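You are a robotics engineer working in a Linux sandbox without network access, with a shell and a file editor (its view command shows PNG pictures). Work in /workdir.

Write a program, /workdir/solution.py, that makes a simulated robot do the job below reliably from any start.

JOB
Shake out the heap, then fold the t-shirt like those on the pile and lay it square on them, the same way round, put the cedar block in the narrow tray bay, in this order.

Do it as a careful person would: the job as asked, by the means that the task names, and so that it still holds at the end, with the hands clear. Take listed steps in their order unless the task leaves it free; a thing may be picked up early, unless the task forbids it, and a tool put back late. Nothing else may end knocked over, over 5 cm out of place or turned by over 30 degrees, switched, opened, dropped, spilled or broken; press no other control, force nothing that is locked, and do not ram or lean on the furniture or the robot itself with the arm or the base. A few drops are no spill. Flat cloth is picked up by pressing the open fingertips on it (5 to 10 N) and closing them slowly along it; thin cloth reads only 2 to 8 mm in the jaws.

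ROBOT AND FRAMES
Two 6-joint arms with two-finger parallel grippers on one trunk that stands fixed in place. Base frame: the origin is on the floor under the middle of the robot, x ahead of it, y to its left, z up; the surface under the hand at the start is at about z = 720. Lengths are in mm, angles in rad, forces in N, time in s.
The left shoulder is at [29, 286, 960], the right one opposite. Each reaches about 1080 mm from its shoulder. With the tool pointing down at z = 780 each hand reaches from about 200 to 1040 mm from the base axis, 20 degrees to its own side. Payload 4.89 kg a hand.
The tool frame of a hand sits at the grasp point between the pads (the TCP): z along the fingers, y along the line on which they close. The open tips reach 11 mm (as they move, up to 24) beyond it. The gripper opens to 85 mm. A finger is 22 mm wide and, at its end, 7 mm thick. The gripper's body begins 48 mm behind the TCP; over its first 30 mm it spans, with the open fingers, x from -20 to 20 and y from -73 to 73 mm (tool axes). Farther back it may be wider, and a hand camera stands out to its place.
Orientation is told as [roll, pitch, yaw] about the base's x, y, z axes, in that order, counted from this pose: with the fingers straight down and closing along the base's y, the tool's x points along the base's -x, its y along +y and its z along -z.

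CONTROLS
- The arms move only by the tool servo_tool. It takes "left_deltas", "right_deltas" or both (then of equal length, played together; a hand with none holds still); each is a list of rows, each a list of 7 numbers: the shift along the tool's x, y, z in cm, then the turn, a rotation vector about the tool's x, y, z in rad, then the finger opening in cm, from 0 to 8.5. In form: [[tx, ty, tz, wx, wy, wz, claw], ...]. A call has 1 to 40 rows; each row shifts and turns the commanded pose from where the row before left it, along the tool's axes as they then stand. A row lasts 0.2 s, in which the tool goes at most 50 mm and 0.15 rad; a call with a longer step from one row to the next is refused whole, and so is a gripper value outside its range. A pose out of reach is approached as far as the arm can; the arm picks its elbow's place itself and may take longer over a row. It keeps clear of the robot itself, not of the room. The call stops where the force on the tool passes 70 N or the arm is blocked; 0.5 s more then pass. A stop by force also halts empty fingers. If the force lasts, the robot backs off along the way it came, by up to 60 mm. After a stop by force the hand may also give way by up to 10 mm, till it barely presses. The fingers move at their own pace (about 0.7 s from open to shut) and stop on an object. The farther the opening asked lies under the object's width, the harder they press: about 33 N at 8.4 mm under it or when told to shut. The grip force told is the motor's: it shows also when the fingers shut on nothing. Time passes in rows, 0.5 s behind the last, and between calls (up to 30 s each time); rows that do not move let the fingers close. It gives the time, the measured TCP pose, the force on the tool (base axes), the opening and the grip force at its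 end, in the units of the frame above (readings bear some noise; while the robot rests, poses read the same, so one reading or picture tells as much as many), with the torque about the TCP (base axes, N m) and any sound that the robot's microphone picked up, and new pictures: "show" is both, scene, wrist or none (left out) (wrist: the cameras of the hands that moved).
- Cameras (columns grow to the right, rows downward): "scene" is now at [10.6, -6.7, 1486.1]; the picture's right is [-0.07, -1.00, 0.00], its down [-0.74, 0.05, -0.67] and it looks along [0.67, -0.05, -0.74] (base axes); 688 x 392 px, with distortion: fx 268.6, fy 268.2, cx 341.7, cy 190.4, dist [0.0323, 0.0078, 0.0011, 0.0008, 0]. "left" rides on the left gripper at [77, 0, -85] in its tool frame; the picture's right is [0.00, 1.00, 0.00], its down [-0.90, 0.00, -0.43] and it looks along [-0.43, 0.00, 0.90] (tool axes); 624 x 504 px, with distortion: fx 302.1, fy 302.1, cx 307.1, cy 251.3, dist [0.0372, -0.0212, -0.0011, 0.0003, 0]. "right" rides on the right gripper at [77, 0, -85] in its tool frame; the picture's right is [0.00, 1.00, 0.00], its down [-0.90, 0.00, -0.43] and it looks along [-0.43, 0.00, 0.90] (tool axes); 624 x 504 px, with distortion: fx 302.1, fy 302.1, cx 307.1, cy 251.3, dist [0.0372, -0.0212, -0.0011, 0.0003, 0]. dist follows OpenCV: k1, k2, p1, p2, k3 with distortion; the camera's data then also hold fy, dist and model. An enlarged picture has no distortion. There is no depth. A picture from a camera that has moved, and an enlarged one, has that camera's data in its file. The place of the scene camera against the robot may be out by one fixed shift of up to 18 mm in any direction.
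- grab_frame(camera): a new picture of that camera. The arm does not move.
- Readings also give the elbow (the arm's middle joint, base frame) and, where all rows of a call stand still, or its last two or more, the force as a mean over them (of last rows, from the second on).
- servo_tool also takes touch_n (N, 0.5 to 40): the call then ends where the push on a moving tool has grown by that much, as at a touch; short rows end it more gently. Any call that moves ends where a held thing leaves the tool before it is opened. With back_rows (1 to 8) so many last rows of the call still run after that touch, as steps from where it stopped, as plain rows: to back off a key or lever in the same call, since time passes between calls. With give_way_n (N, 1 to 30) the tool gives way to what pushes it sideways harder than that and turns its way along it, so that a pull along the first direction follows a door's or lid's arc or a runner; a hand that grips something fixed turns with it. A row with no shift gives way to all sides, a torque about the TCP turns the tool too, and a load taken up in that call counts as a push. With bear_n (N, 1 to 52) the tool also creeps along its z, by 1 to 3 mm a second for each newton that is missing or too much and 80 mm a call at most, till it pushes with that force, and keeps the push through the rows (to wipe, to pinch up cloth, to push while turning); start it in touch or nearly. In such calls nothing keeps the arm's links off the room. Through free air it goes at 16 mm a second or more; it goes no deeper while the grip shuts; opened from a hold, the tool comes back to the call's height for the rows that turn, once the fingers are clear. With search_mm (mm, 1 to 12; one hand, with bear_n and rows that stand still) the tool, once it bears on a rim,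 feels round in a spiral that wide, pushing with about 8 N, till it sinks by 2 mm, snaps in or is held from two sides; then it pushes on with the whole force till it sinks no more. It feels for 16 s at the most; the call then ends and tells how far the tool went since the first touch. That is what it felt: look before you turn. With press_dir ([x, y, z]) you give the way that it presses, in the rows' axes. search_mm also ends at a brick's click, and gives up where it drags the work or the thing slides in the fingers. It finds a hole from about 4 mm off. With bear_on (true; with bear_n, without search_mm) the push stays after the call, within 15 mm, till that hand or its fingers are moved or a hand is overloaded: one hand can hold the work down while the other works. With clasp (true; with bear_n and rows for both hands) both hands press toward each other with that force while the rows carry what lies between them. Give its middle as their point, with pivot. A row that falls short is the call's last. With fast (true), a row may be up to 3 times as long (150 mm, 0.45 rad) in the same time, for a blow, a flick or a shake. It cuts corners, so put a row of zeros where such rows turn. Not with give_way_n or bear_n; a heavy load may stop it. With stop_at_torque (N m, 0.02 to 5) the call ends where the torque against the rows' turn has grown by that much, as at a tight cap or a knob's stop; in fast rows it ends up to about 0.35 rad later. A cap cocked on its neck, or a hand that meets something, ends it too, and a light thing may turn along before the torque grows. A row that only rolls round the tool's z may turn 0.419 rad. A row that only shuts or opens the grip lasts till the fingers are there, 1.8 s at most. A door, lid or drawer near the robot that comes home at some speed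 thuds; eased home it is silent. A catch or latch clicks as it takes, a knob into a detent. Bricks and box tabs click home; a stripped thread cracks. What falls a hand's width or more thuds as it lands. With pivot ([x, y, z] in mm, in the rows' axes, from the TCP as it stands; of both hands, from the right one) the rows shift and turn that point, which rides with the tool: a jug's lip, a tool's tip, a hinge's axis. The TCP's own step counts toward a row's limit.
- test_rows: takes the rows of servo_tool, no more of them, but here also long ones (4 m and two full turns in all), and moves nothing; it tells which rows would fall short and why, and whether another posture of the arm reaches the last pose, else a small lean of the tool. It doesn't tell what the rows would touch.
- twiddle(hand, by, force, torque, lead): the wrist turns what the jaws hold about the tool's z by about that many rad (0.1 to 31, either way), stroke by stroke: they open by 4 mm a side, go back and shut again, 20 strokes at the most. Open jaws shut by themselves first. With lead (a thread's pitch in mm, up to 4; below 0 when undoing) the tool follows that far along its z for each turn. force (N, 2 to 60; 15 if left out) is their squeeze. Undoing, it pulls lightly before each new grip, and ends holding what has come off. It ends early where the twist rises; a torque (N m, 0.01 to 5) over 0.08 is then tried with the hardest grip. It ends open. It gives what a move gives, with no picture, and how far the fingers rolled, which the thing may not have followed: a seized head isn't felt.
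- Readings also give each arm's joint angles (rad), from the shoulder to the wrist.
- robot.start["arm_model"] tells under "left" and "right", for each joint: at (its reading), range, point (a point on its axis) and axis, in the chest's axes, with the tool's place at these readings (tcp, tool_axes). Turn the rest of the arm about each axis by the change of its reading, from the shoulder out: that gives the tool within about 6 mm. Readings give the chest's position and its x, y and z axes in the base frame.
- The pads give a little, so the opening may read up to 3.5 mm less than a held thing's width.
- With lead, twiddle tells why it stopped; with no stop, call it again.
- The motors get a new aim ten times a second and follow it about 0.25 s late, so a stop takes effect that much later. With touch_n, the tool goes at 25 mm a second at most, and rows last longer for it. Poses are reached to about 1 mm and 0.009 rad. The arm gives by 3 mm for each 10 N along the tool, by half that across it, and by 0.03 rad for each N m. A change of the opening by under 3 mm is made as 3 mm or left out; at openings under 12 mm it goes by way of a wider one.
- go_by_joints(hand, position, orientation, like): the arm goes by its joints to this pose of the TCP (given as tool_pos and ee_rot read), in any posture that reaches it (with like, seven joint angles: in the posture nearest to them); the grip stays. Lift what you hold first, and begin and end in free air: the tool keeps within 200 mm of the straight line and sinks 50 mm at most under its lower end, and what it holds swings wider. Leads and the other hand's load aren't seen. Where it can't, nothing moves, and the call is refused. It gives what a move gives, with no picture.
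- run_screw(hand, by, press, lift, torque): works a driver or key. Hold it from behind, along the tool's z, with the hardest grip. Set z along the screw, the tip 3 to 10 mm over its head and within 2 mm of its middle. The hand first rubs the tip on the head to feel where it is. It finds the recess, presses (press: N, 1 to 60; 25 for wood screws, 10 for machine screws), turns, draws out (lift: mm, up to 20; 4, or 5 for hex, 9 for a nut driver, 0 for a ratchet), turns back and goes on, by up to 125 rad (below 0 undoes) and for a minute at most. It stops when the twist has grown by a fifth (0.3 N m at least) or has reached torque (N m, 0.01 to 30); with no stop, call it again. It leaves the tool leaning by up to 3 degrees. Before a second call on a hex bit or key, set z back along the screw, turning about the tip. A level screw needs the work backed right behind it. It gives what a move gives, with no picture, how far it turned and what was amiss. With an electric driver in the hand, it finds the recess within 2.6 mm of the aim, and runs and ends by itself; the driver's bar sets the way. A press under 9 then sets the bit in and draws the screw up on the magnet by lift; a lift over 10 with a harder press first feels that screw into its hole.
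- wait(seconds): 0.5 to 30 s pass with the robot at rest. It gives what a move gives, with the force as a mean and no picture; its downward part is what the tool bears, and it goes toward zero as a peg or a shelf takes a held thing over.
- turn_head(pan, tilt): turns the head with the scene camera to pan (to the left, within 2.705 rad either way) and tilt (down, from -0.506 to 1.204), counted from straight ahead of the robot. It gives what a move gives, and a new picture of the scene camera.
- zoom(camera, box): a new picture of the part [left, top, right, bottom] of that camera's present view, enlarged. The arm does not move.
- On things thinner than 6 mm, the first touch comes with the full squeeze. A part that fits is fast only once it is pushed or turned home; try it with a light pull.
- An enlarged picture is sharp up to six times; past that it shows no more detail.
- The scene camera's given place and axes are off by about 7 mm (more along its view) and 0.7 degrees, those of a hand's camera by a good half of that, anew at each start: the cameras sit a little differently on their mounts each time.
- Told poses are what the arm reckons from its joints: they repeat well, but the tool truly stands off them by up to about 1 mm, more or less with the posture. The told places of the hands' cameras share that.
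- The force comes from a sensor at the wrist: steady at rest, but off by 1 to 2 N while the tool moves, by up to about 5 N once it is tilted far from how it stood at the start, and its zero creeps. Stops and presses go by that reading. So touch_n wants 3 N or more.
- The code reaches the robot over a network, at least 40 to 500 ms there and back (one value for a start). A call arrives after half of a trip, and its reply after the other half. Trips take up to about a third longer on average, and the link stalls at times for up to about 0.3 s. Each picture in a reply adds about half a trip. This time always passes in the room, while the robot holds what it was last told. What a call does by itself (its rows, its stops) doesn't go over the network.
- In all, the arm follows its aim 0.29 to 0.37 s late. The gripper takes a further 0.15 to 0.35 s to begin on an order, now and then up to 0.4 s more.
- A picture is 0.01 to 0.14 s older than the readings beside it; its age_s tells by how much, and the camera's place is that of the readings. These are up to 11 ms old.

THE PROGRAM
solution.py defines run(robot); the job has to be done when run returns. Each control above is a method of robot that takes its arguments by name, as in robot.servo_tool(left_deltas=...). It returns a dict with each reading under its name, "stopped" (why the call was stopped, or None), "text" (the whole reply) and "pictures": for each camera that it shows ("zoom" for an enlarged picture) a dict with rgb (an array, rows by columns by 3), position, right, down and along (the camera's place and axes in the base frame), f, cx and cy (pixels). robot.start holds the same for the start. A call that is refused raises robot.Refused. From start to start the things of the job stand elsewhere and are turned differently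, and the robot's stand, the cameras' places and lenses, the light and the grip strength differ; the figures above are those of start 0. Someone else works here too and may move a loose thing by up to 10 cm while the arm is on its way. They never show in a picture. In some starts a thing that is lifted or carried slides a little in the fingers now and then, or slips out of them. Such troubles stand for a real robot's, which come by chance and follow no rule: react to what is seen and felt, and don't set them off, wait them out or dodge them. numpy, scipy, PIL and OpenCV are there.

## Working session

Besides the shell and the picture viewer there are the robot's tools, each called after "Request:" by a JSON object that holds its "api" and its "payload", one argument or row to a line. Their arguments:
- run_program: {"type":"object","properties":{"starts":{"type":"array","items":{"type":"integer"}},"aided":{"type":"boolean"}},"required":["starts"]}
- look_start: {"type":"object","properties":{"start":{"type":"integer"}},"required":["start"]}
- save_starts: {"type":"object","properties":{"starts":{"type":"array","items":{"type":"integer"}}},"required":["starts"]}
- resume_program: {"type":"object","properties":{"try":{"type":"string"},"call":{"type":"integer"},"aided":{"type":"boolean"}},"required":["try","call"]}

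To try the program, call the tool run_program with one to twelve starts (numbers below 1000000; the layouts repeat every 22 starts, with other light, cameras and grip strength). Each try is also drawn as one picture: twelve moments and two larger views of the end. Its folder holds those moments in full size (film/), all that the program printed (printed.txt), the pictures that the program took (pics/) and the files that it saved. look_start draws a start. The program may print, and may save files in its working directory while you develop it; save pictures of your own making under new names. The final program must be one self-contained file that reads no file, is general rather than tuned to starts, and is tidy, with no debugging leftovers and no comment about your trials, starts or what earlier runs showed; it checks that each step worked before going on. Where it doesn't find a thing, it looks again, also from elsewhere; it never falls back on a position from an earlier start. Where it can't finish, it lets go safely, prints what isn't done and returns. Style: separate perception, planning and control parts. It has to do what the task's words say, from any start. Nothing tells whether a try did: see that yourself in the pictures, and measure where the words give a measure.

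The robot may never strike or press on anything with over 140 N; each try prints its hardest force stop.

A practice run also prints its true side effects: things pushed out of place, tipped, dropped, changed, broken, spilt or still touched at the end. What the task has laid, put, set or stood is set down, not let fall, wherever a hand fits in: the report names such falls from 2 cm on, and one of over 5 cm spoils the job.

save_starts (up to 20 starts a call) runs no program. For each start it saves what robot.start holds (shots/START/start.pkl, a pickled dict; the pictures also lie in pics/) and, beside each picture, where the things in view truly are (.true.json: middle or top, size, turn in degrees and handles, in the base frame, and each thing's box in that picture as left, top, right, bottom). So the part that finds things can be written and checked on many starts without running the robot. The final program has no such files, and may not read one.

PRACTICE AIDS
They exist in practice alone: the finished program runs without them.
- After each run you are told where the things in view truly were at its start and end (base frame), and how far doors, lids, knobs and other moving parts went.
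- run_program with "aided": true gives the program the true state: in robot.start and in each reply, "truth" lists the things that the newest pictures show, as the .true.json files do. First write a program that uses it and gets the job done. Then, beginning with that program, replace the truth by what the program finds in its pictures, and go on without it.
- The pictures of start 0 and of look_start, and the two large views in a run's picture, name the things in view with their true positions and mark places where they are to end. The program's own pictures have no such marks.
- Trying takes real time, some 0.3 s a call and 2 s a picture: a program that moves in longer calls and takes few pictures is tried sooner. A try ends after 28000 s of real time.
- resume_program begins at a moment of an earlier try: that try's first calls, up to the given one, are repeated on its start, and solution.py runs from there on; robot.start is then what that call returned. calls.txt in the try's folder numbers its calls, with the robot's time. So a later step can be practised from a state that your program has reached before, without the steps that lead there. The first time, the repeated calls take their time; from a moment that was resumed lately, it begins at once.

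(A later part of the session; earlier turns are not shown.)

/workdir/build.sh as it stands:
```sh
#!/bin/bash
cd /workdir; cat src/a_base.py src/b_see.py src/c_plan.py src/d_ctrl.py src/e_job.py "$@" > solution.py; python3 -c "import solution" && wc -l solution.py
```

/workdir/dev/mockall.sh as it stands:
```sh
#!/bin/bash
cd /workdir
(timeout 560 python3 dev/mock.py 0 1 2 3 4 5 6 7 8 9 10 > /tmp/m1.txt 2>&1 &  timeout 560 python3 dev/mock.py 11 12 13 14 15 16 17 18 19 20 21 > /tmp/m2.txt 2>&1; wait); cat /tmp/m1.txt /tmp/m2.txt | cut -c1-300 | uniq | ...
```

```bash
cd /workdir && cat src/e_job.py
```

```text
# ---------------------------------------------------------------- the job

class Workplace:
    """Where things are: the table, the tray with its pile, the block, and the place chosen for the shirt."""

    def __init__(self, arms, eyes):
        self.arms, self.eyes = arms, eyes
        self.mat, self.heap, rough_pile = self.glance()
        arms.mat = self.mat
        self.calibrate()
        self.table = table_of(self.mat)
        self.pile = Box(rough_pile, 0.0)
        self.look_at_pile()
        self.work = choose_work_frame(self.mat, self.tray, self.block)
        self.ahead = -heading(self.work.angle)
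        self.across = left_of(self.ahead)
        self.middle = self.work.world((230, 0))
        eyes.turn_head(angle_of(self.middle))

    def glance(self):
        """Finds mat, heap and pile roughly with the scene camera, clearing its view and turning it if need be."""
        picture = self.arms.robot.start["pictures"]["scene"]
        for pan in (0.0, -0.6, 0.6, None):
            mat = find_mat(TopView([picture], (600, 0), 1100, 4.0))
            if mat:
                gains = self.eyes.gains["scene"] = grey_gains([picture], mat)
                places = find_heap_and_pile(TopView([balanced(picture, gains)], (600, 0), 1100, 4.0), mat)
                if places:
                    return mat.facing(angle_of(places[1] - mat.origin) + np.pi / 2), *places
            if pan is None:
                raise Trouble("the mat, the heap and the pile were not all found")
            self.arms.travel({hand: REST[hand].but(point=REST[hand].point + (-100, 60 * SIDE[hand], 0)) for hand in HANDS})
            picture = self.eyes.turn_head(pan)

    def calibrate(self):
        """Finds the colour cast and the mount error of each hand's camera, and with them the mat's true place."""
        eyes = self.eyes
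        raw = [picture for poses in calibration_poses(self.mat.origin) if poses for picture in eyes.from_poses(poses)]
        for hand in {picture["hand"] for picture in raw}:
            eyes.gains[hand] = grey_gains([picture for picture in raw if picture["hand"] == hand], self.mat)
        pictures = [eyes.corrected(picture) for picture in raw]
        seen = find_mat(TopView(pictures[:2], self.mat.origin, 340))
        eyes.errors, self.mat = calibrate_on_mat(pictures, seen.facing(self.mat.angle) if seen else self.mat)
        self.block = None
        self.notice_block([eyes.corrected(picture) for picture in raw])

    def notice_block(self, pictures):
        """Keeps the block's place up to date from pictures that happen to show it."""
        blocks = (find_block(TopView([picture], self.mat.origin, 560), table_of(self.mat)) for picture in pictures)
        self.block = next(filter(None, blocks), self.block)

    def pile_views(self):
        """Views of the pile from straight above, then from higher up and from both sides."""
        near = self.pile.origin
        for height, aside in ((440, 0), (520, 60), (520, -60)):
            pose = look_pose("right", near + aside * left_of(unit(near - SHOULDER["right"][:2])), height)
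            yield TopView(self.eyes.from_poses({"right": pose}), near, 340, 1.0)

    def look_at_pile(self):
        for view in self.pile_views():
            pile = find_pile(view, self.pile.origin)
            tray = pile and find_tray(view, pile)
            if tray:
                self.pile, self.tray = pile, tray
                return
        raise Trouble("the pile on its tray was not found")

    def look_at_tray(self):
        """Finds the tray again, whatever lies on its pile. Returns the view that showed it."""
        for view in self.pile_views():
            top = find_pile(view, self.pile.origin)
            tray = find_tray(view, self.pile) or (top and find_tray(view, top))
            if tray:
                self.move_tray(tray)
                return view
        raise Trouble("the tray was not found")

    def move_tray(self, tray):
        self.pile, self.tray = self.pile.carried(self.tray, tray), tray

    def look_at_cloth(self, near):
        """The shirt on the table, seen whole."""
        cloth = None
        for _ in range(3):
            pictures = self.eyes.over(near)
            self.notice_block(pictures)
            cloth = find_cloth(TopView(pictures, near, 560), self.table, self.tray)
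            if cloth and not cloth.cut_off:
                break
            near = cloth.centre if cloth else self.middle + 0.5 * (self.middle - near)
        if cloth is None:
            raise Trouble("the shirt is not on the table")
        return cloth

    def can_pinch(self, xy):
        """Whether fingertips at this spot stand on the table, clear of the tray and the block."""
        return self.table.distance(xy) < -8 and all(box.distance(xy) > 30 for box in (self.tray, self.block) if box)


class Spreader:
    """Shakes the heap out till the shirt lies flat, print down, hem toward the robot.

    Hung from any point, its lowest end is a corner; laid out from two corners, it shows its sleeves; laid out from
    the sleeves, it shows its hem; and laid out from the hem, it lies flat.
    """
    ROUNDS = 16

    def __init__(self, arms, eyes, place):
        self.arms, self.eyes, self.place = arms, eyes, place
        self.released, self.laid_by, self.hem_lays = None, None, 0

    def spread(self, near):
        self.released, self.laid_by, self.hem_lays = None, None, 0
        for _ in range(self.ROUNDS):
            cloth = self.place.look_at_cloth(near)
            fit = ShirtFit(cloth)
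            flat = fit.flat()
            if self.is_ready(cloth, flat):
                return cloth, measure_flat(cloth, flat.frame)[0]
            creased = fit.creased(self.released) if self.released and self.laid_by != "hem" else None
            near, released, last = self.place.middle, self.released or [], self.laid_by
            self.released = self.laid_by = None
            try:
                self.improve(cloth, creased if creased and creased.misfit < flat.misfit - 0.1 else flat, released, last)
            except Trouble as trouble:
                print(f"spreading goes on after: {trouble}")
                self.put_down()
        raise Trouble("the shirt could not be spread flat")

    def is_ready(self, cloth, flat):
        if flat.misfit > 0.3 or abs(wrap(flat.frame.angle - self.place.work.angle)) > 0.35 or cloth.shows_print():
            return False
        return measure_flat(cloth, flat.frame)[1] < min(18 + 4 * self.hem_lays, 34)

    def open_pairs(self, cloth, lie, released, last):
        """The pairs of places that the hands could take, best first, each with the part of the shirt that it is."""
        if lie.misfit > (0.25 if lie.crease else 0.7 if last == "hem" else 0.45) or (last == "hem" and self.hem_lays % 3 == 0):
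            return []
        sleeves, hem = ([lie.open_corner(cloth, CORNERS[part] * (1, side), released) for side in (1, -1)]
                        for part in ("sleeves", "hem"))
        pairs = [("sleeves", sleeves if lie.crease else lie.flanks(cloth)), ("hem", hem)]
        if last == "sleeves" or (not lie.crease and cloth.shows_print()):
            pairs.reverse()
        pairs.append(("sleeves", [tip or lie.open_shoulder(cloth, side) for tip, side in zip(sleeves, (1, -1))]))
        return [(part, tips) for part, tips in pairs if all(tips)]

    def improve(self, cloth, lie, released, last):
        """Takes the sleeves or the hem's corners if they lie in the open, or else finds corners by letting the shirt hang."""
        for part, tips in self.open_pairs(cloth, lie, released, last):
            if self.take_pair(tips, by_hem=part == "hem"):
                self.lay_by_hem() if part == "hem" else self.lay_away()
                self.laid_by = part
                return
        if cloth.area < 38000:
            holder = self.take_heap(cloth)
            self.trail(holder, 270, 850)
            holder = self.take_tail(holder, keep=False)
        else:
            holder = self.take_tip(cloth, released)
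        self.trail(holder, 340, 895)
        self.take_tail(holder, keep=True)
        self.lay_away()

    def put_down(self):
        """Lowers whatever is still held onto the middle of the work place and lets go."""
        arms, place = self.arms, self.place
        for hand in HANDS:
            if arms.pose[hand].opening == 0 and (hand not in arms.holding or arms.is_empty(hand)):
                arms.let_go([hand])
        if len(arms.holding) == 2 and min(arms.pose[hand].point[2] for hand in HANDS) > 850:
            arms.let_go([max(HANDS, key=lambda hand: distance_from(hand, place.middle))])
        if len(arms.holding) == 1:
            hand = min(arms.holding)
            now = arms.pose[hand]
            yaw = now.yaw + wrap(bearing(hand, place.middle) - bearing(hand, now.xy))
            arms.travel({OTHER[hand]: REST[OTHER[hand]]})
            arms.move({hand: now.but(point=at_height(now.xy, max(now.point[2], 1030)))},
                      {hand: Pose(at_height(place.middle, 1270), yaw)}, {hand: Pose(at_height(place.middle, 790), yaw)})
        if arms.holding:
            arms.let_go(list(arms.holding), 50.0)

    def take_heap(self, cloth):
        """Grabs the top of the heap, lower each time that the fingers shut on nothing."""
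        arms = self.arms
        hand = min(HANDS, key=lambda h: distance_from(h, cloth.centre) - 60 * (h == "right"))
        deepest = cloth.view.grid[cloth.gaps < 0.8 * cloth.gaps.min()].mean(axis=0)
        low = pinch_pose(hand, deepest, left_of(heading(bearing(hand, deepest))), opening=40.0)
        if low is None:
            raise Trouble("the heap is out of reach")
        for height in (62, 35, 12):
            arms.travel({hand: low.raised(150), OTHER[hand]: REST[OTHER[hand]]})
            arms.go({hand: low.raised(height)})
            arms.grip([hand], 0.0)
            if not arms.is_empty(hand):
                arms.holding.add(hand)
                return hand
            arms.grip([hand], 40.0)
        raise Trouble("the fingers found no hold on the heap")

    def corner_pinch(self, hand, tip):
        xy = tip[0] + 17 * tip[1]
        return pinch_pose(hand, xy, left_of(tip[1])) if self.place.can_pinch(xy) else None

    def take_tip(self, cloth, released):
        """Pinches the corner that sticks out most, rather not one that was just let go."""
        choices = [(tip[2] + effort({hand: pose}) / 8000 - norm(tip[0] - cloth.centre) / 2000
                    + 0.3 * any(norm(tip[0] - xy) < 90 for xy in released), hand, pose)
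                   for tip in cloth.tips() for hand in HANDS for pose in [self.corner_pinch(hand, tip)] if pose]
        if not choices:
            return self.take_heap(cloth)
        _, hand, pose = min(choices, key=lambda choice: choice[0])
        self.arms.travel({OTHER[hand]: REST[OTHER[hand]], hand: pose.raised(70)})
        if not self.arms.pinch({hand: pose}):
            raise Trouble("a corner was missed")
        return hand

    def trail(self, hand, aside, z):
        """Lets the shirt hang from one hand, shakes it, and lays it out sideways with its lowest end in the open."""
        arms, place = self.arms, self.place
        way, line, now = SIDE[hand] * place.across, place.work.world((270, 0)), arms.pose[hand]
        yaw = now.yaw - wrap(now.yaw - bearing(hand, line), np.pi) * 0.5
        high = Pose(at_height(line - 160 * way, 1275), yaw)
        arms.go({hand: now.but(point=at_height(now.xy + 0.25 * (high.xy - now.xy), 1030)), OTHER[hand]: REST[OTHER[hand]]},
                {hand: high})
        arms.shake(at_height(70 * way, -20))
        arms.go({hand: Pose(at_height(line + aside * way, z), yaw, -0.35 * way)})

    def take_tail(self, holder, keep):
        """The free hand pinches the far end of what the holder has laid out."""
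        arms, place, hand = self.arms, self.place, OTHER[holder]
        way = SIDE[holder] * place.across
        near = place.work.world((270, 0)) - 40 * way
        for _ in range(3):
            pose = look_pose(hand, near, 470, usable_yaw(hand, near, angle_of(way), angle_of(way)))
            cloth = find_cloth(TopView(self.eyes.from_poses({hand: pose}), near, 420), place.table, place.tray)
            tips = sorted(cloth.tips() if cloth else [], key=lambda tip: 150 * tip[2] - norm(tip[0] - arms.pose[holder].xy))
            poses = [pose for pose in (self.corner_pinch(hand, tip) for tip in tips[:2])
                     if pose and clearance({**arms.pose, hand: pose}) > 0]
            if not poses:
                now = arms.pose[holder]
                arms.go({holder: now.but(point=at_height(now.xy + 50 * way, max(now.point[2] - 50, 810)), lean=-0.6 * way)})
            elif arms.pinch({hand: poses[0]}):
                if not keep:
                    arms.go({hand: arms.pose[hand].raised(120)})
                    arms.let_go([holder], 60.0)
                return hand
        raise Trouble("the end of the shirt could not be pinched")

    def take_pair(self, tips, by_hem):
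        """Pinches two corners, each with the hand that suits it. Returns False where no hands can."""
        choices = []
        for left, right in (tips, tips[::-1]):
            chord, poses = unit(left[0] - right[0]), {}
            for hand, tip in zip(HANDS, (left, right)):
                poses[hand] = self.corner_pinch(hand, tip)
                if by_hem and poses[hand]:
                    poses[hand] = pinch_pose(hand, tip[0] + 18 * tip[1], left_of(chord), angle_of(chord) - np.pi * (hand == "left"))
            choices.append((effort(poses) + 400 * (1 - chord @ self.place.across), poses))
        price, poses = min(choices, key=lambda choice: choice[0])
        if np.isinf(price):
            return False
        if not self.arms.pinch(poses):
            raise Trouble("a corner was missed")
        return True

    def abreast(self, u, z, span, lean=0.0):
        """Both hands side by side over the work place."""
        place = self.place
        return chord_poses(self.arms.pose, place.work.world((u, 0)), z, place.across, span, lean * place.ahead)

    def hang(self, u, z, widest, lean=0.0):
        """Lifts the shirt with both hands, pulls it taut and shakes it. Returns the hands' distance."""
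        arms = self.arms
        span = min(norm(arms.pose["left"].xy - arms.pose["right"].xy), widest - 30)
        up = {hand: arms.pose[hand].but(point=at_height(arms.pose[hand].xy, 900)) for hand in HANDS}
        arms.go(up, self.abreast(u, z, span, lean))
        span = arms.pull_taut(widest)
        arms.shake(at_height(-45 * self.place.ahead, -25))
        return span

    def release(self):
        self.released = [self.arms.pose[hand].xy + 15 * self.arms.pose[hand].axes[:2, 2] for hand in HANDS]
        self.arms.let_go(HANDS)

    def lay_toward_robot(self, span):
        z = TABLE_Z + HEM_U + 15
        for u in range(0, 250, 10):
            poses = self.abreast(u, z, span, 0.8)
            if all(reaches(hand, leaned_to_reach(hand, pose, most=1.3), EASY_STRETCH + 5) for hand, pose in poses.items()):
< truncated lines 290-338 >
...stance(frame.world([(HEM_U, BODY_V), (HEM_U, -BODY_V)])).max() + 15
        if outside > 0:
            self.slide(frame, [(115, -120), (115, 120)], -(outside + 15) * heading(frame.angle))
            cloth = self.place.look_at_cloth(frame.world((230, 0)))
            frame = measure_flat(cloth, ShirtFit(cloth).flat().frame)[0]
        for side in (-1, 1):
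            self.fold_side(cloth, frame, side)
            cloth = self.place.look_at_cloth(frame.world((230, 0)))
            if side < 0:
                frame = ShirtFit(cloth).refined(Lie(frame, Frame(np.array([230.0, side * FOLD_V]), side * np.pi / 2))).frame
        for _ in range(2):
            strip = measure_folded(cloth, frame.angle + np.pi)
            if worst_bulge(cloth, strip)[1] > 13:
                self.tuck_in(cloth, strip)
                cloth = self.place.look_at_cloth(strip.origin)
        strip = self.checked(cloth, frame.angle + np.pi, HEM_U + 8, "strip")
        self.fold_across(cloth, strip)
        return self.checked(self.place.look_at_cloth(strip.origin), strip.angle, PILE_SIZE[0], "packet")

    @staticmethod
    def checked(cloth, angle, length, name):
        box = measure_folded(cloth, angle)
        if (abs(box.length - length) > 28 or abs(box.width - PILE_SIZE[1]) > 28 or box.distance(cloth.outline).max() > 28
                or cloth.area < 0.85 * box.length * box.width):
            raise Trouble(f"the {name} is out of shape")
        return box

    def tuck_in(self, cloth, strip):
        """Turns what sticks out at a side over onto the strip."""
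        spot, over = worst_bulge(cloth, strip)
        out = np.sign(strip.local(spot)[1]) * left_of(heading(strip.angle))
        hand = min(HANDS, key=lambda h: distance_from(h, spot))
        pose = pinch_pose(hand, spot - 6 * out, out, None, 26.0)
        if pose and self.arms.pinch({hand: pose}):
            end = at_height(spot - (over + 40) * out, TABLE_Z + 16)
            self.arms.go(*({hand: at} for at in fold_arc(hand, pose, end, 30.0, 0.3 * out, 6)))
            self.arms.let_go([hand])

    def slide(self, frame, spots, shift):
        """Drags the shirt over the table under lightly pressing fingertips."""
        arms = self.arms
        poses, ends = ({hand: pinch_pose(hand, xy, left_of(heading(bearing(hand, xy))), opening=30.0)
                        for hand, xy in zip(HANDS, frame.world(spots) + share * shift)} for share in (0, 1))
        if np.isinf(effort(poses) + effort(ends)):
            raise Trouble("the shirt cannot be slid onto the table")
        arms.press(poses, 3.5)
        arms.go({hand: ends[hand].raised(arms.pose[hand].point[2] - poses[hand].point[2] - 1) for hand in HANDS}, shift=15.0)

    def fold_side(self, cloth, frame, side):
        """Turns a sleeve and that side of the body over onto the back."""
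        out = side * left_of(heading(frame.angle))
        edges = [cloth.edge_along(frame.world((u, 0)), out) for u in range(80, 171, 5)]
        tip = max(edges, key=lambda xy: xy @ out - 0.25 * abs(frame.local(xy)[0] - 140))
        sleeve = tip + (SIDE_INSET + 6) * unit(cloth.points[np.linalg.norm(cloth.points - tip, axis=1) < 40].mean(axis=0) - tip)
        hem = cloth.edge_along(frame.world((SIDE_HEM_U, 0)), out) - SIDE_INSET * out
        poses, legs = plan_side_fold(frame, side, sleeve, hem)
        if not self.arms.pinch(poses, deeper=-6 * out):
            raise Trouble("a side of the shirt could not be pinched")
        self.arms.go(*legs)
        self.arms.let_go(HANDS)

    def fold_across(self, cloth, strip):
        """Brings the hem up to the collar, first drawing the strip nearer if the collar is out of reach."""
        arms, up = self.arms, heading(strip.angle)
        poses = {hand: pinch_pose(hand, cloth.edge_along(strip.world((0, 78 * SIDE[hand])), -up) + CROSS_INSET * up, up,
                                  strip.angle - SIDE[hand] * np.pi / 2, CROSS_OPENING) for hand in HANDS}
        if np.isinf(effort(poses)) or not arms.pinch(poses, 2.0, 7 * up):
            raise Trouble("the hem could not be pinched")
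        starts = dict(arms.pose)
        for drawn in range(0, 211, 10):
            ends = {hand: at_height(strip.world((strip.length / 2 - CROSS_SHORT - drawn, 78 * SIDE[hand])), TABLE_Z + CROSS_Z)
                    for hand in HANDS}
            if all(distance_from(hand, ends[hand]) < 905 for hand in HANDS):
                break
        if drawn:
            starts = {hand: pose.but(point=pose.point + at_height(-drawn * up, 20)) for hand, pose in starts.items()}
            arms.go({hand: arms.pose[hand].raised(20) for hand in HANDS}, starts, shift=25.0)
        arcs = {hand: fold_arc(hand, starts[hand], ends[hand], CROSS_LIFT * strip.length / 2, -CROSS_LEAN * up, 18) for hand in HANDS}
        arms.go(*({hand: arcs[hand][k] for hand in HANDS} for k in range(18)))
        arms.let_go(HANDS)


class Stacker:
    """Lays the packet on the pile with both hands. For that the tray is slid near, and afterwards back to its place."""

    def __init__(self, arms, eyes, place):
        self.arms, self.eyes, self.place = arms, eyes, place
        self.home = self.way_back = None

    def stack(self, packet):
        """Returns the shirt's worst flaw on the pile, as a share of what is allowed."""
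        place = self.place
        place.look_at_pile()
        stations, twist = TrayTrip(place.mat, place.tray, place.pile, packet, place.block).plan()
        if self.home is None or norm(self.home.origin - place.tray.origin) > 35:
            self.home = place.tray
        home = replace(self.home, angle=place.tray.angle + wrap(self.home.angle - place.tray.angle))
        self.way_back = [home], twist
        self.slide_tray(stations, twist)
        self.way_back = stations[:0:-1] + [home], twist
        place.look_at_pile()
        self.lay(packet)
        self.arms.travel({"left": REST["left"]})
        return float(np.max(np.divide(measure_stack(next(place.pile_views()), place.pile), (25, 15, 28))))

    def lay(self, packet):
        arms = self.arms
        if not arms.pinch(packet_pinches(packet), 5.0, 4 * heading(packet.angle)):
            raise Trouble("the folded shirt could not be pinched")
        legs = plan_lay(dict(arms.pose), self.place.pile, packet.length)[1]
        if legs is None:
            raise Trouble("the pile is out of the hands' reach")
        arms.go(*legs, shift=30.0)
        arms.let_go(HANDS, 36.0)

    def take_off(self):
        """Pinches the shirt on the pile to take it off again. Returns whether the fingers hold it."""
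        arms, pile = self.arms, self.place.pile
        pose = pinch_pose("right", pile.origin, left_of(heading(bearing("right", pile.origin))))
        return pose is not None and arms.pinch({"right": pose.raised(PILE_Z - TABLE_Z + 6)}, deeper=np.zeros(2))

    def hold_tray(self, angle, twist):
        """Takes the tray, which stands at about this angle, by the outer wall of its bay. Returns the tray."""
        arms = self.arms
        for _ in range(3):
            tray = replace(self.place.tray, angle=angle + wrap(self.place.tray.angle - angle))
            hold = tray_hold(tray, twist).but(opening=28.0)
            arms.travel({"left": REST["left"], "right": hold.raised(90)})
            if not arms.move({"right": hold.raised(40)}) and not arms.move({"right": hold}, touch_n=8.0):
                arms.grip(["right"], 0.0)
                if 1.2 < arms.gap("right") < 6:
                    arms.holding.add("right")
                    return tray
            arms.let_go(["right"])
            self.place.look_at_tray()
        raise Trouble("the tray's wall was missed")

    def slide_tray(self, stations, twist):
        """Slides the tray, which stands near the first station, through the others."""
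        arms, tray = self.arms, self.hold_tray(stations[0].angle, twist)
        stations = [tray] + (stations[1:] or stations)
        way = [at for a, b in zip(stations, stations[1:]) for at in between(a, b)]
        try:
            arms.go(*({"right": tray_hold(at, twist)} for at in way))
        finally:
            angle = arms.pose["right"].yaw - twist
            self.place.move_tray(replace(tray, origin=arms.pose["right"].xy - TRAY_HOLD[0] * heading(angle), angle=angle))
            arms.let_go(["right"])

    def return_tray(self):
        """Slides the tray back the way it came, and sees that it stands where it stood."""
        if self.way_back:
            stations, twist = self.way_back
            for _ in range(3):
                self.slide_tray(stations, twist)
                self.place.look_at_tray()
                tray, stations = self.place.tray, stations[-1:]
                if norm(tray.origin - stations[0].origin) < 20 and abs(wrap(tray.angle - stations[0].angle)) < 0.15:
                    self.way_back = None
                    return
            raise Trouble("the tray is not back in its place")


class BlockMover:
    """Puts the cedar block in the narrow bay, carrying it just over the table."""

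    def __init__(self, arms, eyes, place):
        self.arms, self.eyes, self.place = arms, eyes, place

    def put_in_bay(self):
        place = self.place
        for _ in range(7):
            block = self.find()
            if bay_of(place.tray).distance(block.corners()).max() < 7:
                return
            hand = "right" if distance_from("right", block.origin) < UPRIGHT_REACH else "left"
            try:
                self.take(hand, block)
                self.carry_to_bay() if hand == "right" else self.pass_on()
            except Trouble as trouble:
                print(f"the block is tried again after: {trouble}")
                self.set_down(hand)
                place.look_at_tray()
        raise Trouble("the block is not in the narrow bay")

    def find(self):
        """Looks where the block was last, then over the rest of the table."""
        place = self.place
        spots = [place.mat.world(at) for at in ((-110, 220), (-90, -60), (-90, -380), (150, 180), (150, -200))]
        for spot, height in [(place.block.origin, 330)] * bool(place.block) + [(spot, 480) for spot in spots]:
            hand = "right" if distance_from("right", spot) < max(distance_from("left", spot), 880) else "left"
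            pose = look_pose(hand, spot, height)
            if pose:
                self.arms.travel({hand: pose, OTHER[hand]: PARKED[OTHER[hand]]})
                block = find_block(TopView([self.eyes.from_hand(hand)], spot, 400, 1.5), place.table, TABLE_Z + 2)
                if block:
                    place.block = block
                    return block
        raise Trouble("the block was not found")

    def take(self, hand, block):
        """Hovers till a last picture shows the block right under the fingers, then grips its ends."""
        arms, place = self.arms, self.place
        for _ in range(4):
            hold = block_hold(hand, block, place.tray.angle if hand == "right" else None)
            arms.travel({hand: hold.raised(105), OTHER[hand]: PARKED[OTHER[hand]]})
            seen = find_block(TopView([self.eyes.from_hand(hand)], block.origin, 200, 1.0), place.table)
            if seen is None or distance_from(hand, seen.origin) > UPRIGHT_REACH + 8:
                raise Trouble("the block is not where it was")
            moved, block = norm(seen.origin - block.origin), seen
            place.block = block
            if moved < 12:
                break
        hold = block_hold(hand, block, hold.yaw).raised(4 * (place.tray.distance(block.origin) < 0))
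        arms.go({hand: hold.raised(32)})
        if arms.move({hand: hold}, touch_n=6.0):
            raise Trouble("the fingers met something on the way down to the block")
        arms.grip([hand], BLOCK_SIZE[0] - 14)
        if not self.is_held(hand):
            raise Trouble("the fingers did not close on the block's ends")
        arms.holding.add(hand)

    def is_held(self, hand):
        return abs(self.arms.gap(hand) - BLOCK_SIZE[0]) < 8

    def carry(self, hand, stops):
        """Carries the block through these places and yaws."""
        arms, start = self.arms, self.arms.pose[hand]
        stops = [(start.xy, start.yaw)] + stops
        arms.go(*({hand: start.but(point=at_height(xy, BLOCK_HOLD_Z + BLOCK_LIFT), yaw=yaw)} for xy, yaw in stops), shift=30.0)
        if not self.is_held(hand):
            raise Trouble("the block slipped out of the fingers")

    def pass_on(self):
        """The left hand sets the block down where the right one can take it."""
        spot = self.place.mat.world((-110, 60))
        self.carry("left", [(spot, self.arms.pose["left"].yaw)])
        self.set_down("left")

    def carry_to_bay(self):
        place, arms = self.place, self.arms
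        bay, spot = bay_of(place.tray), place_in_bay(place.tray)
        yaw = usable_yaw("right", spot, place.tray.angle, place.tray.angle)
        stops = [bay.world((bay.length / 2 + 70, 0)), spot] if place.tray.distance(arms.pose["right"].xy) > 30 else [spot]
        self.carry("right", [(xy, yaw) for xy in stops])
        self.set_down("right")

    def set_down(self, hand):
        """Lowers the block till it stands, opens the fingers and lifts them clear."""
        arms = self.arms
        if hand in arms.holding:
            self.place.block = Box(arms.pose[hand].xy, arms.pose[hand].yaw + np.pi / 2, *BLOCK_SIZE[:2])
            if self.is_held(hand):
                arms.move({hand: arms.pose[hand].but(point=at_height(arms.pose[hand].xy, BLOCK_HOLD_Z - 5))}, shift=4.0, touch_n=4.0)
        arms.let_go([hand], 85.0)


def put_shirt_on_pile(arms, eyes, place, attempts=3):
    """Spreads, folds and stacks the shirt, and begins again where it comes out badly."""
    spreader, folder, stacker = Spreader(arms, eyes, place), Folder(arms, place), Stacker(arms, eyes, place)
    for attempt in range(attempts):
        try:
            flaw = stacker.stack(folder.fold(*spreader.spread(place.middle if attempt else place.heap)))
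            stays = flaw < (1.0 if attempt else 0.87) or attempt == attempts - 1 or not stacker.take_off()
        except Trouble as trouble:
            print(f"this attempt at the shirt ends: {trouble}")
            flaw, stays = np.inf, False
        spreader.put_down()
        stacker.return_tray()
        if stays:
            if flaw >= 1:
                print("not done: the shirt is on the pile, but does not lie as neatly as asked")
            return
    raise Trouble("the shirt is not on the pile, and the block is not in the bay")


def run(robot):
    arms = Arms(robot)
    eyes = Eyes(robot, arms)
    try:
        place = Workplace(arms, eyes)
        put_shirt_on_pile(arms, eyes, place)
        BlockMover(arms, eyes, place).put_in_bay()
    except (Trouble, robot.Refused) as trouble:
        print(f"not done: {trouble}")
    arms.withdraw()
```

```bash
cd /workdir && ./build.sh && dev/mockall.sh
```

```text
1891 solution.py
   packet [789.  18.] 0 pile [ 540. -286.] 14 price 0 [(821, 0.4), (596, 0.4)]
0 t=308 cpu=14 last ['find'] 37 {'slide_tray:overhang': 81.61} blk [-143.   -0.] tray [-0. -0.]
   packet [762. 117.] -6 pile [ 691. -148.] -4 price 0 [(882, 0.0), (743, 0.0)]
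1 t=303 cpu=12 last ['find'] 37 {'lay_away:r tray': 6.6, 'slide_tray:overhang': 107.62} blk [-144.   -0.] tray [ 0. -1.]
   packet [793.  23.] 0 pile [ 650. -313.] 27 price 72 [(890, 0.1), (715, 0.1)]
2 t=327 cpu=12 last ['find'] 40 {'slide_tray:overhang': 99.81} blk [-143.   -0.] tray [-0. -0.]
   packet [734. 149.] 0 pile [ 670. -178.] 20 price 0 [(830, 0.4), (753, 0.4)]
3 t=334 cpu=14 last ['find'] 42 {'slide_tray:overhang': 67.05} blk [-142.    0.] tray [0. 0.]
   packet [764.  86.] 0 pile [ 646. -173.] -2 price 0 [(855, 0.2), (697, 0.2)]
4 t=305 cpu=13 last ['find'] 37 {'slide_tray:overhang': 99.61} blk [-144.   -1.] tray [-1. -1.]
   packet [774.  57.] 0 pile [ 524. -247.] 14 price 0 [(781, 0.4), (586, 0.4)]
5 t=307 cpu=14 last ['find'] 37 {'slide_tray:overhang': 44.17} blk [-143.   -0.] tray [-1.  0.]
   packet [783.  98.] -11 pile [ 719. -166.] -10 price 0 [(927, -0.09), (756, 0.0)]
6 t=308 cpu=11 last ['find'] 37 {'slide_tray:overhang': 99.93} blk [-143.   -1.] tray [ 1. -1.]
   packet [781.  40.] 0 pile [ 565. -227.] 1 price 0 [(822, 0.4), (612, 0.4)]
7 t=312 cpu=13 last ['find'] 37 {} blk [-144.    0.] tray [-1. -1.]
   packet [772.  74.] 0 pile [ 631. -269.] 29 price 0 [(842, 0.4), (704, 0.4)]
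8 t=328 cpu=14 last ['find'] 40 {'slide_tray:overhang': 60.19} blk [-142.   -0.] tray [-0.  0.]
   packet [760.  74.] 6 pile [ 593. -232.] 14 price 0 [(819, 0.4), (656, 0.4)]
9 t=321 cpu=14 last ['find'] 40 {'slide_tray:overhang': 63.05} blk [-143.    0.] tray [-0. -0.]
   packet [773.  60.] 0 pile [ 602. -200.] -1 price 0 [(835, 0.3), (650, 0.3)]
10 t=319 cpu=15 last ['find'] 40 {'slide_tray:overhang': 52.59} blk [-142.    0.] tray [-1. -0.]
   packet [759.  88.] 0 pile [ 647. -193.] 6 price 0 [(852, 0.2), (708, 0.2)]
11 t=304 cpu=14 last ['find'] 37 {'slide_tray:overhang': 115.5} blk [-144.   -2.] tray [ 1. -1.]
   packet [741. 125.] 0 pile [ 547. -166.] 6 price 0 [(759, 0.4), (616, 0.4)]
12 t=322 cpu=14 last ['find'] 40 {} blk [-143.    0.] tray [-1. -1.]
   packet [777.  68.] 0 pile [ 653. -200.] 2 price 0 [(868, 0.1), (705, 0.1)]
13 t=318 cpu=13 last ['find'] 37 {'slide_tray:overhang': 125.31} blk [-144.   -0.] tray [ 0. -2.]
   packet [784.  34.] 0 pile [ 594. -270.] 13 price 0 [(849, 0.3), (650, 0.3)]
14 t=319 cpu=13 last ['find'] 40 {'slide_tray:overhang': 85.85} blk [-143.   -0.] tray [-0. -0.]
   packet [784.  40.] 0 pile [ 685. -235.] 4 price 0 [(912, -0.03), (734, 0.0)]
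15 t=306 cpu=13 last ['find'] 37 {'slide_tray:overhang': 112.39} blk [-142.   40.] tray [-0.  0.]
   packet [766.  80.] 0 pile [ 601. -185.] 0 price 0 [(822, 0.3), (653, 0.3)]
16 t=318 cpu=14 last ['find'] 40 {} blk [-143.    0.] tray [-0. -0.]
   packet [781.  53.] 0 pile [ 541. -238.] 10 price 0 [(794, 0.4), (601, 0.4)]
17 t=318 cpu=13 last ['find'] 37 {'slide_tray:overhang': 45.84} blk [-143.    0.] tray [-0. -0.]
   packet [742. 126.] 0 pile [ 682. -233.] 34 price 0 [(846, 0.4), (763, 0.4)]
18 t=341 cpu=14 last ['find'] 42 {'slide_tray:overhang': 73.93} blk [-142.    0.] tray [ 0. -0.]
   packet [771.  67.] 0 pile [ 649. -290.] 40 price 150 [(849, 0.4), (724, 0.4)]
19 t=319 cpu=12 last ['find'] 40 {'slide_tray:overhang': 89.38, 'lay:r wall': 1.4} blk [-143.    0.] tray [ 0. -0.]
   packet [789.  18.] 0 pile [ 563. -310.] 43 price 150 [(799, 0.4), (636, 0.4)]
20 t=322 cpu=13 last ['find'] 37 {'slide_tray:overhang': 79.98} blk [-144.   -0.] tray [-0. -0.]
this attempt at the shirt ends: a side of the shirt is out of reach
not done: the shirt is not on the pile, and the block is not in the bay
21 t=502 cpu=14 last ['return_tr'] 70 {'trail:l reach': 887.54, 'change_hands:arms': 16.74, 'lay_by_hem:arms': 46.31, 'lay_toward_robot:arms': 6.39} blk [-250.  782.] tray [0. 0.]
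```

```bash
cd /workdir && cat src/a_base.py && sed -n 286,342p src/e_job.py
```

```text
"""Shake out a heaped t-shirt, fold it, lay it on the pile, then put the cedar block in the tray's narrow bay.

Parts: geometry, perception (pictures to places), planning (places to poses), control (poses to robot calls)
and the job that ties them together. Lengths are in mm and angles in rad, in the base frame.
"""
from dataclasses import dataclass, field, replace

import cv2
import numpy as np
from scipy.ndimage import binary_fill_holes, map_coordinates, minimum_filter
from scipy.optimize import least_squares, minimize
from scipy.spatial.transform import Rotation
from scipy.stats import theilslopes

TABLE_Z = 720.0
HANDS = ("left", "right")
SIDE = {"left": 1.0, "right": -1.0}
OTHER = {"left": "right", "right": "left"}

# The flat shirt: u runs from the collar to the hem, v across.
HEM_U, BODY_V = 462.0, 173.0
HALF_SHIRT = np.array([(-3, 0), (-10, 50), (37, 140), (122, 268), (194, 214), (190, BODY_V), (HEM_U, BODY_V)], float)
SHIRT = np.vstack([HALF_SHIRT, HALF_SHIRT[:0:-1] * (1, -1)])
CORNERS = {"sleeves": np.array([125.0, 262.0]), "hem": np.array([HEM_U, BODY_V])}

# The table and the wall shelf over it in the mat's frame: x away from the table's front edge, y to the left along it.
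MAT_SIZE, TABLE_X, TABLE_Y = (390.0, 360.0), (-230.0, 560.0), (-770.0, 395.0)
SHELF_X, SHELF_Z = 205.0, 1475.0
TRAY_SIZE, TRAY_RIM_Z, BAY_OFFSET, BAY_WIDTH, BAY_FLOOR_Z = (350.0, 245.0), TABLE_Z + 16, 143.0, 54.0, TABLE_Z + 4
PILE_SIZE, PILE_Z, BLOCK_SIZE = (244.0, 215.0), TABLE_Z + 45, (70.0, 30.0, 22.0)
PRINT_PLACE = np.array([-61.0, 13.0])


class Trouble(Exception):
    """A step did not work out."""


# ---------------------------------------------------------------- geometry

def norm(v):
    return float(np.linalg.norm(v))


def unit(v):
    return np.asarray(v, float) / (norm(v) + 1e-9)


def heading(angle):
    return np.array([np.cos(angle), np.sin(angle)])


def angle_of(v):
    return float(np.arctan2(v[1], v[0]))


def left_of(v):
    return np.array([-v[1], v[0]])


def wrap(angle, period=2 * np.pi):
    return (angle + period / 2) % period - period / 2


def at_height(xy, z):
    return np.array([xy[0], xy[1], z], float)


def rectangle(xs, ys):
    return np.array([(xs[0], ys[0]), (xs[1], ys[0]), (xs[1], ys[1]), (xs[0], ys[1])], float)


def outline_points(polygon, step):
    """Points at even steps along a closed polygon."""
    closed = np.vstack([polygon, polygon[:1]])
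    along = np.r_[0, np.cumsum(np.linalg.norm(np.diff(closed, axis=0), axis=1))]
    at = np.arange(0, along[-1], step)
    return np.c_[np.interp(at, along, closed[:, 0]), np.interp(at, along, closed[:, 1])]


@dataclass(frozen=True)
class Frame:
    """A place and a direction on the table."""
    origin: np.ndarray
    angle: float

    @property
    def axes(self):
        return np.array([heading(self.angle), left_of(heading(self.angle))])

    def world(self, local):
        return self.origin + np.asarray(local, float) @ self.axes

    def local(self, world):
        return (np.asarray(world, float) - self.origin) @ self.axes.T

    def carried(self, before, after):
        """Where this ends when it rides on something that goes from one frame to another."""
        return replace(self, origin=after.world(before.local(self.origin)), angle=self.angle + after.angle - before.angle)


@dataclass(frozen=True)
class Box(Frame):
    """A rectangle on the table, its length along the frame's direction."""
    length: float = 0.0
    width: float = 0.0

    def corners(self, margin=0.0):
        x, y = self.length / 2 + margin, self.width / 2 + margin
        return self.world(rectangle((-x, x), (-y, y)))

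    def distance(self, points):
        """How far points lie outside the box; below zero inside it."""
        over = np.abs(self.local(points)) - (self.length / 2, self.width / 2)
        return np.linalg.norm(np.maximum(over, 0), axis=-1) + np.minimum(over.max(axis=-1), 0)

    def facing(self, angle):
        """The same rectangle, told with the one of its four directions that is nearest to the angle."""
        quarters = round(wrap(angle - self.angle) / (np.pi / 2))
        size = (self.width, self.length) if quarters % 2 else (self.length, self.width)
        return Box(self.origin, wrap(self.angle + quarters * np.pi / 2), *size)


def between(a, b):
    """Frames at small steps on the straight way from one frame to another, the first left out."""
    count = 1 + int(max(norm(b.origin - a.origin) / 20, abs(b.angle - a.angle) / 0.09))
    return [Frame(a.origin + (b.origin - a.origin) * k / count, a.angle + (b.angle - a.angle) * k / count)
            for k in range(1, count + 1)]


def box_around(points):
    centre, (length, width), degrees = cv2.minAreaRect(np.asarray(points, np.float32))
    return Box(np.array(centre), np.radians(degrees), length, width)


FINGERS_DOWN = np.diag([-1.0, 1.0, -1.0])


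def leaning(lean):
    return Rotation.from_rotvec([lean[1], -lean[0], 0]).as_matrix()


@dataclass(frozen=True)
class Pose:
    """A hand: its TCP, its yaw, the lean of its fingers from straight down (a level vector) and its opening."""
    point: np.ndarray
    yaw: float = 0.0
    lean: np.ndarray = field(default_factory=lambda: np.zeros(2))
    opening: float = 0.0

    @property
    def xy(self):
        return self.point[:2]

    @property
    def axes(self):
        return leaning(self.lean) @ Rotation.from_rotvec([0, 0, self.yaw]).as_matrix() @ FINGERS_DOWN

    def but(self, **changes):
        return replace(self, **changes)

    def raised(self, height):
        return self.but(point=self.point + (0, 0, height))

    def toward(self, other, share):
        return Pose(self.point + (other.point - self.point) * share, self.yaw + (other.yaw - self.yaw) * share,
                    self.lean + (other.lean - self.lean) * share, other.opening)

    @staticmethod
    def from_axes(point, axes, opening, near_yaw):
        lean = unit(axes[:2, 2]) * np.arccos(np.clip(-axes[2, 2], -1, 1))
        yaw = angle_of((leaning(lean).T @ axes @ FINGERS_DOWN)[:2, 0])
        return Pose(point, near_yaw + wrap(yaw - near_yaw), lean, opening)


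        z = TABLE_Z + HEM_U + 15
        for u in range(0, 250, 10):
            poses = self.abreast(u, z, span, 0.8)
            if all(reaches(hand, leaned_to_reach(hand, pose, most=1.3), EASY_STRETCH + 5) for hand, pose in poses.items()):
                break
        self.arms.go(poses, self.abreast(u + HEM_U, TABLE_Z + 32, span, 0.8))
        self.release()

    def lay_away(self):
        """Lays the shirt out from two corners, which end on the far side."""
        span = self.hang(330, 1195, 570)
        self.arms.go(*(self.abreast(u, z, span) for u, z in ((485, 1195), (430, 1075), (70, TABLE_Z + 36))))
        self.release()

    def lay_by_hem(self):
        """Lays the shirt flat from its hem's corners, first changing hands if it would land print up."""
        arms = self.arms
        for changed in (False, True):
            span = self.hang(200, 1225, 380, 0.6)
            left, right = (arms.pose[hand].point + 20 * arms.pose[hand].axes[:, 2] for hand in HANDS)
            picture = self.eyes.close_up(self.eyes.scene(), (left + right) / 2 - (0, 0, 270), 260)
            if changed or abs(span - 320) > 45 or hangs_print_toward(picture, left, right):
                break
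            self.change_hands(span)
        self.lay_toward_robot(span)
        self.hem_lays += 1

    def change_hands(self, span):
        """Sets the hem down pointing at the robot, and takes each corner with the other hand."""
        place, arms = self.place, self.arms
        middle, line = choose_changing_place(place.work, place.table, place.tray, span), place.ahead
        arms.go(*plan_hand_change(dict(arms.pose), middle, line, span))
        self.release()
        cloth = place.look_at_cloth(middle + 110 * place.across)
        tips = [cloth.tip_near(xy, 110) for xy in self.released[::-1]]
        self.released = None
        if not all(tips):
            raise Trouble("the hem's corners were lost from sight")
        poses = {hand: pinch_pose(hand, tip + 18 * inward, place.across, angle_of(line))
                 for hand, (tip, inward, _) in zip(HANDS, tips)}
        if np.isinf(effort(poses)) or not arms.pinch(poses):
            raise Trouble("the hem's corners could not be taken")


class Folder:
    """Folds the flat shirt into a packet: both sides onto the back, then the hem up to the collar."""

    def __init__(self, arms, place):
        self.arms, self.place = arms, place

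    def fold(self, cloth, frame):
        """Returns the packet, directed from its fold to its collar."""
        outside = self.place.table.distance(frame.world([(HEM_U, BODY_V), (HEM_U, -BODY_V)])).max() + 15
        if outside > 0:
            self.slide(frame, [(115, -120), (115, 120)], -(outside + 15) * heading(frame.angle))
            cloth = self.place.look_at_cloth(frame.world((230, 0)))
            frame = measure_flat(cloth, ShirtFit(cloth).flat().frame)[0]
```

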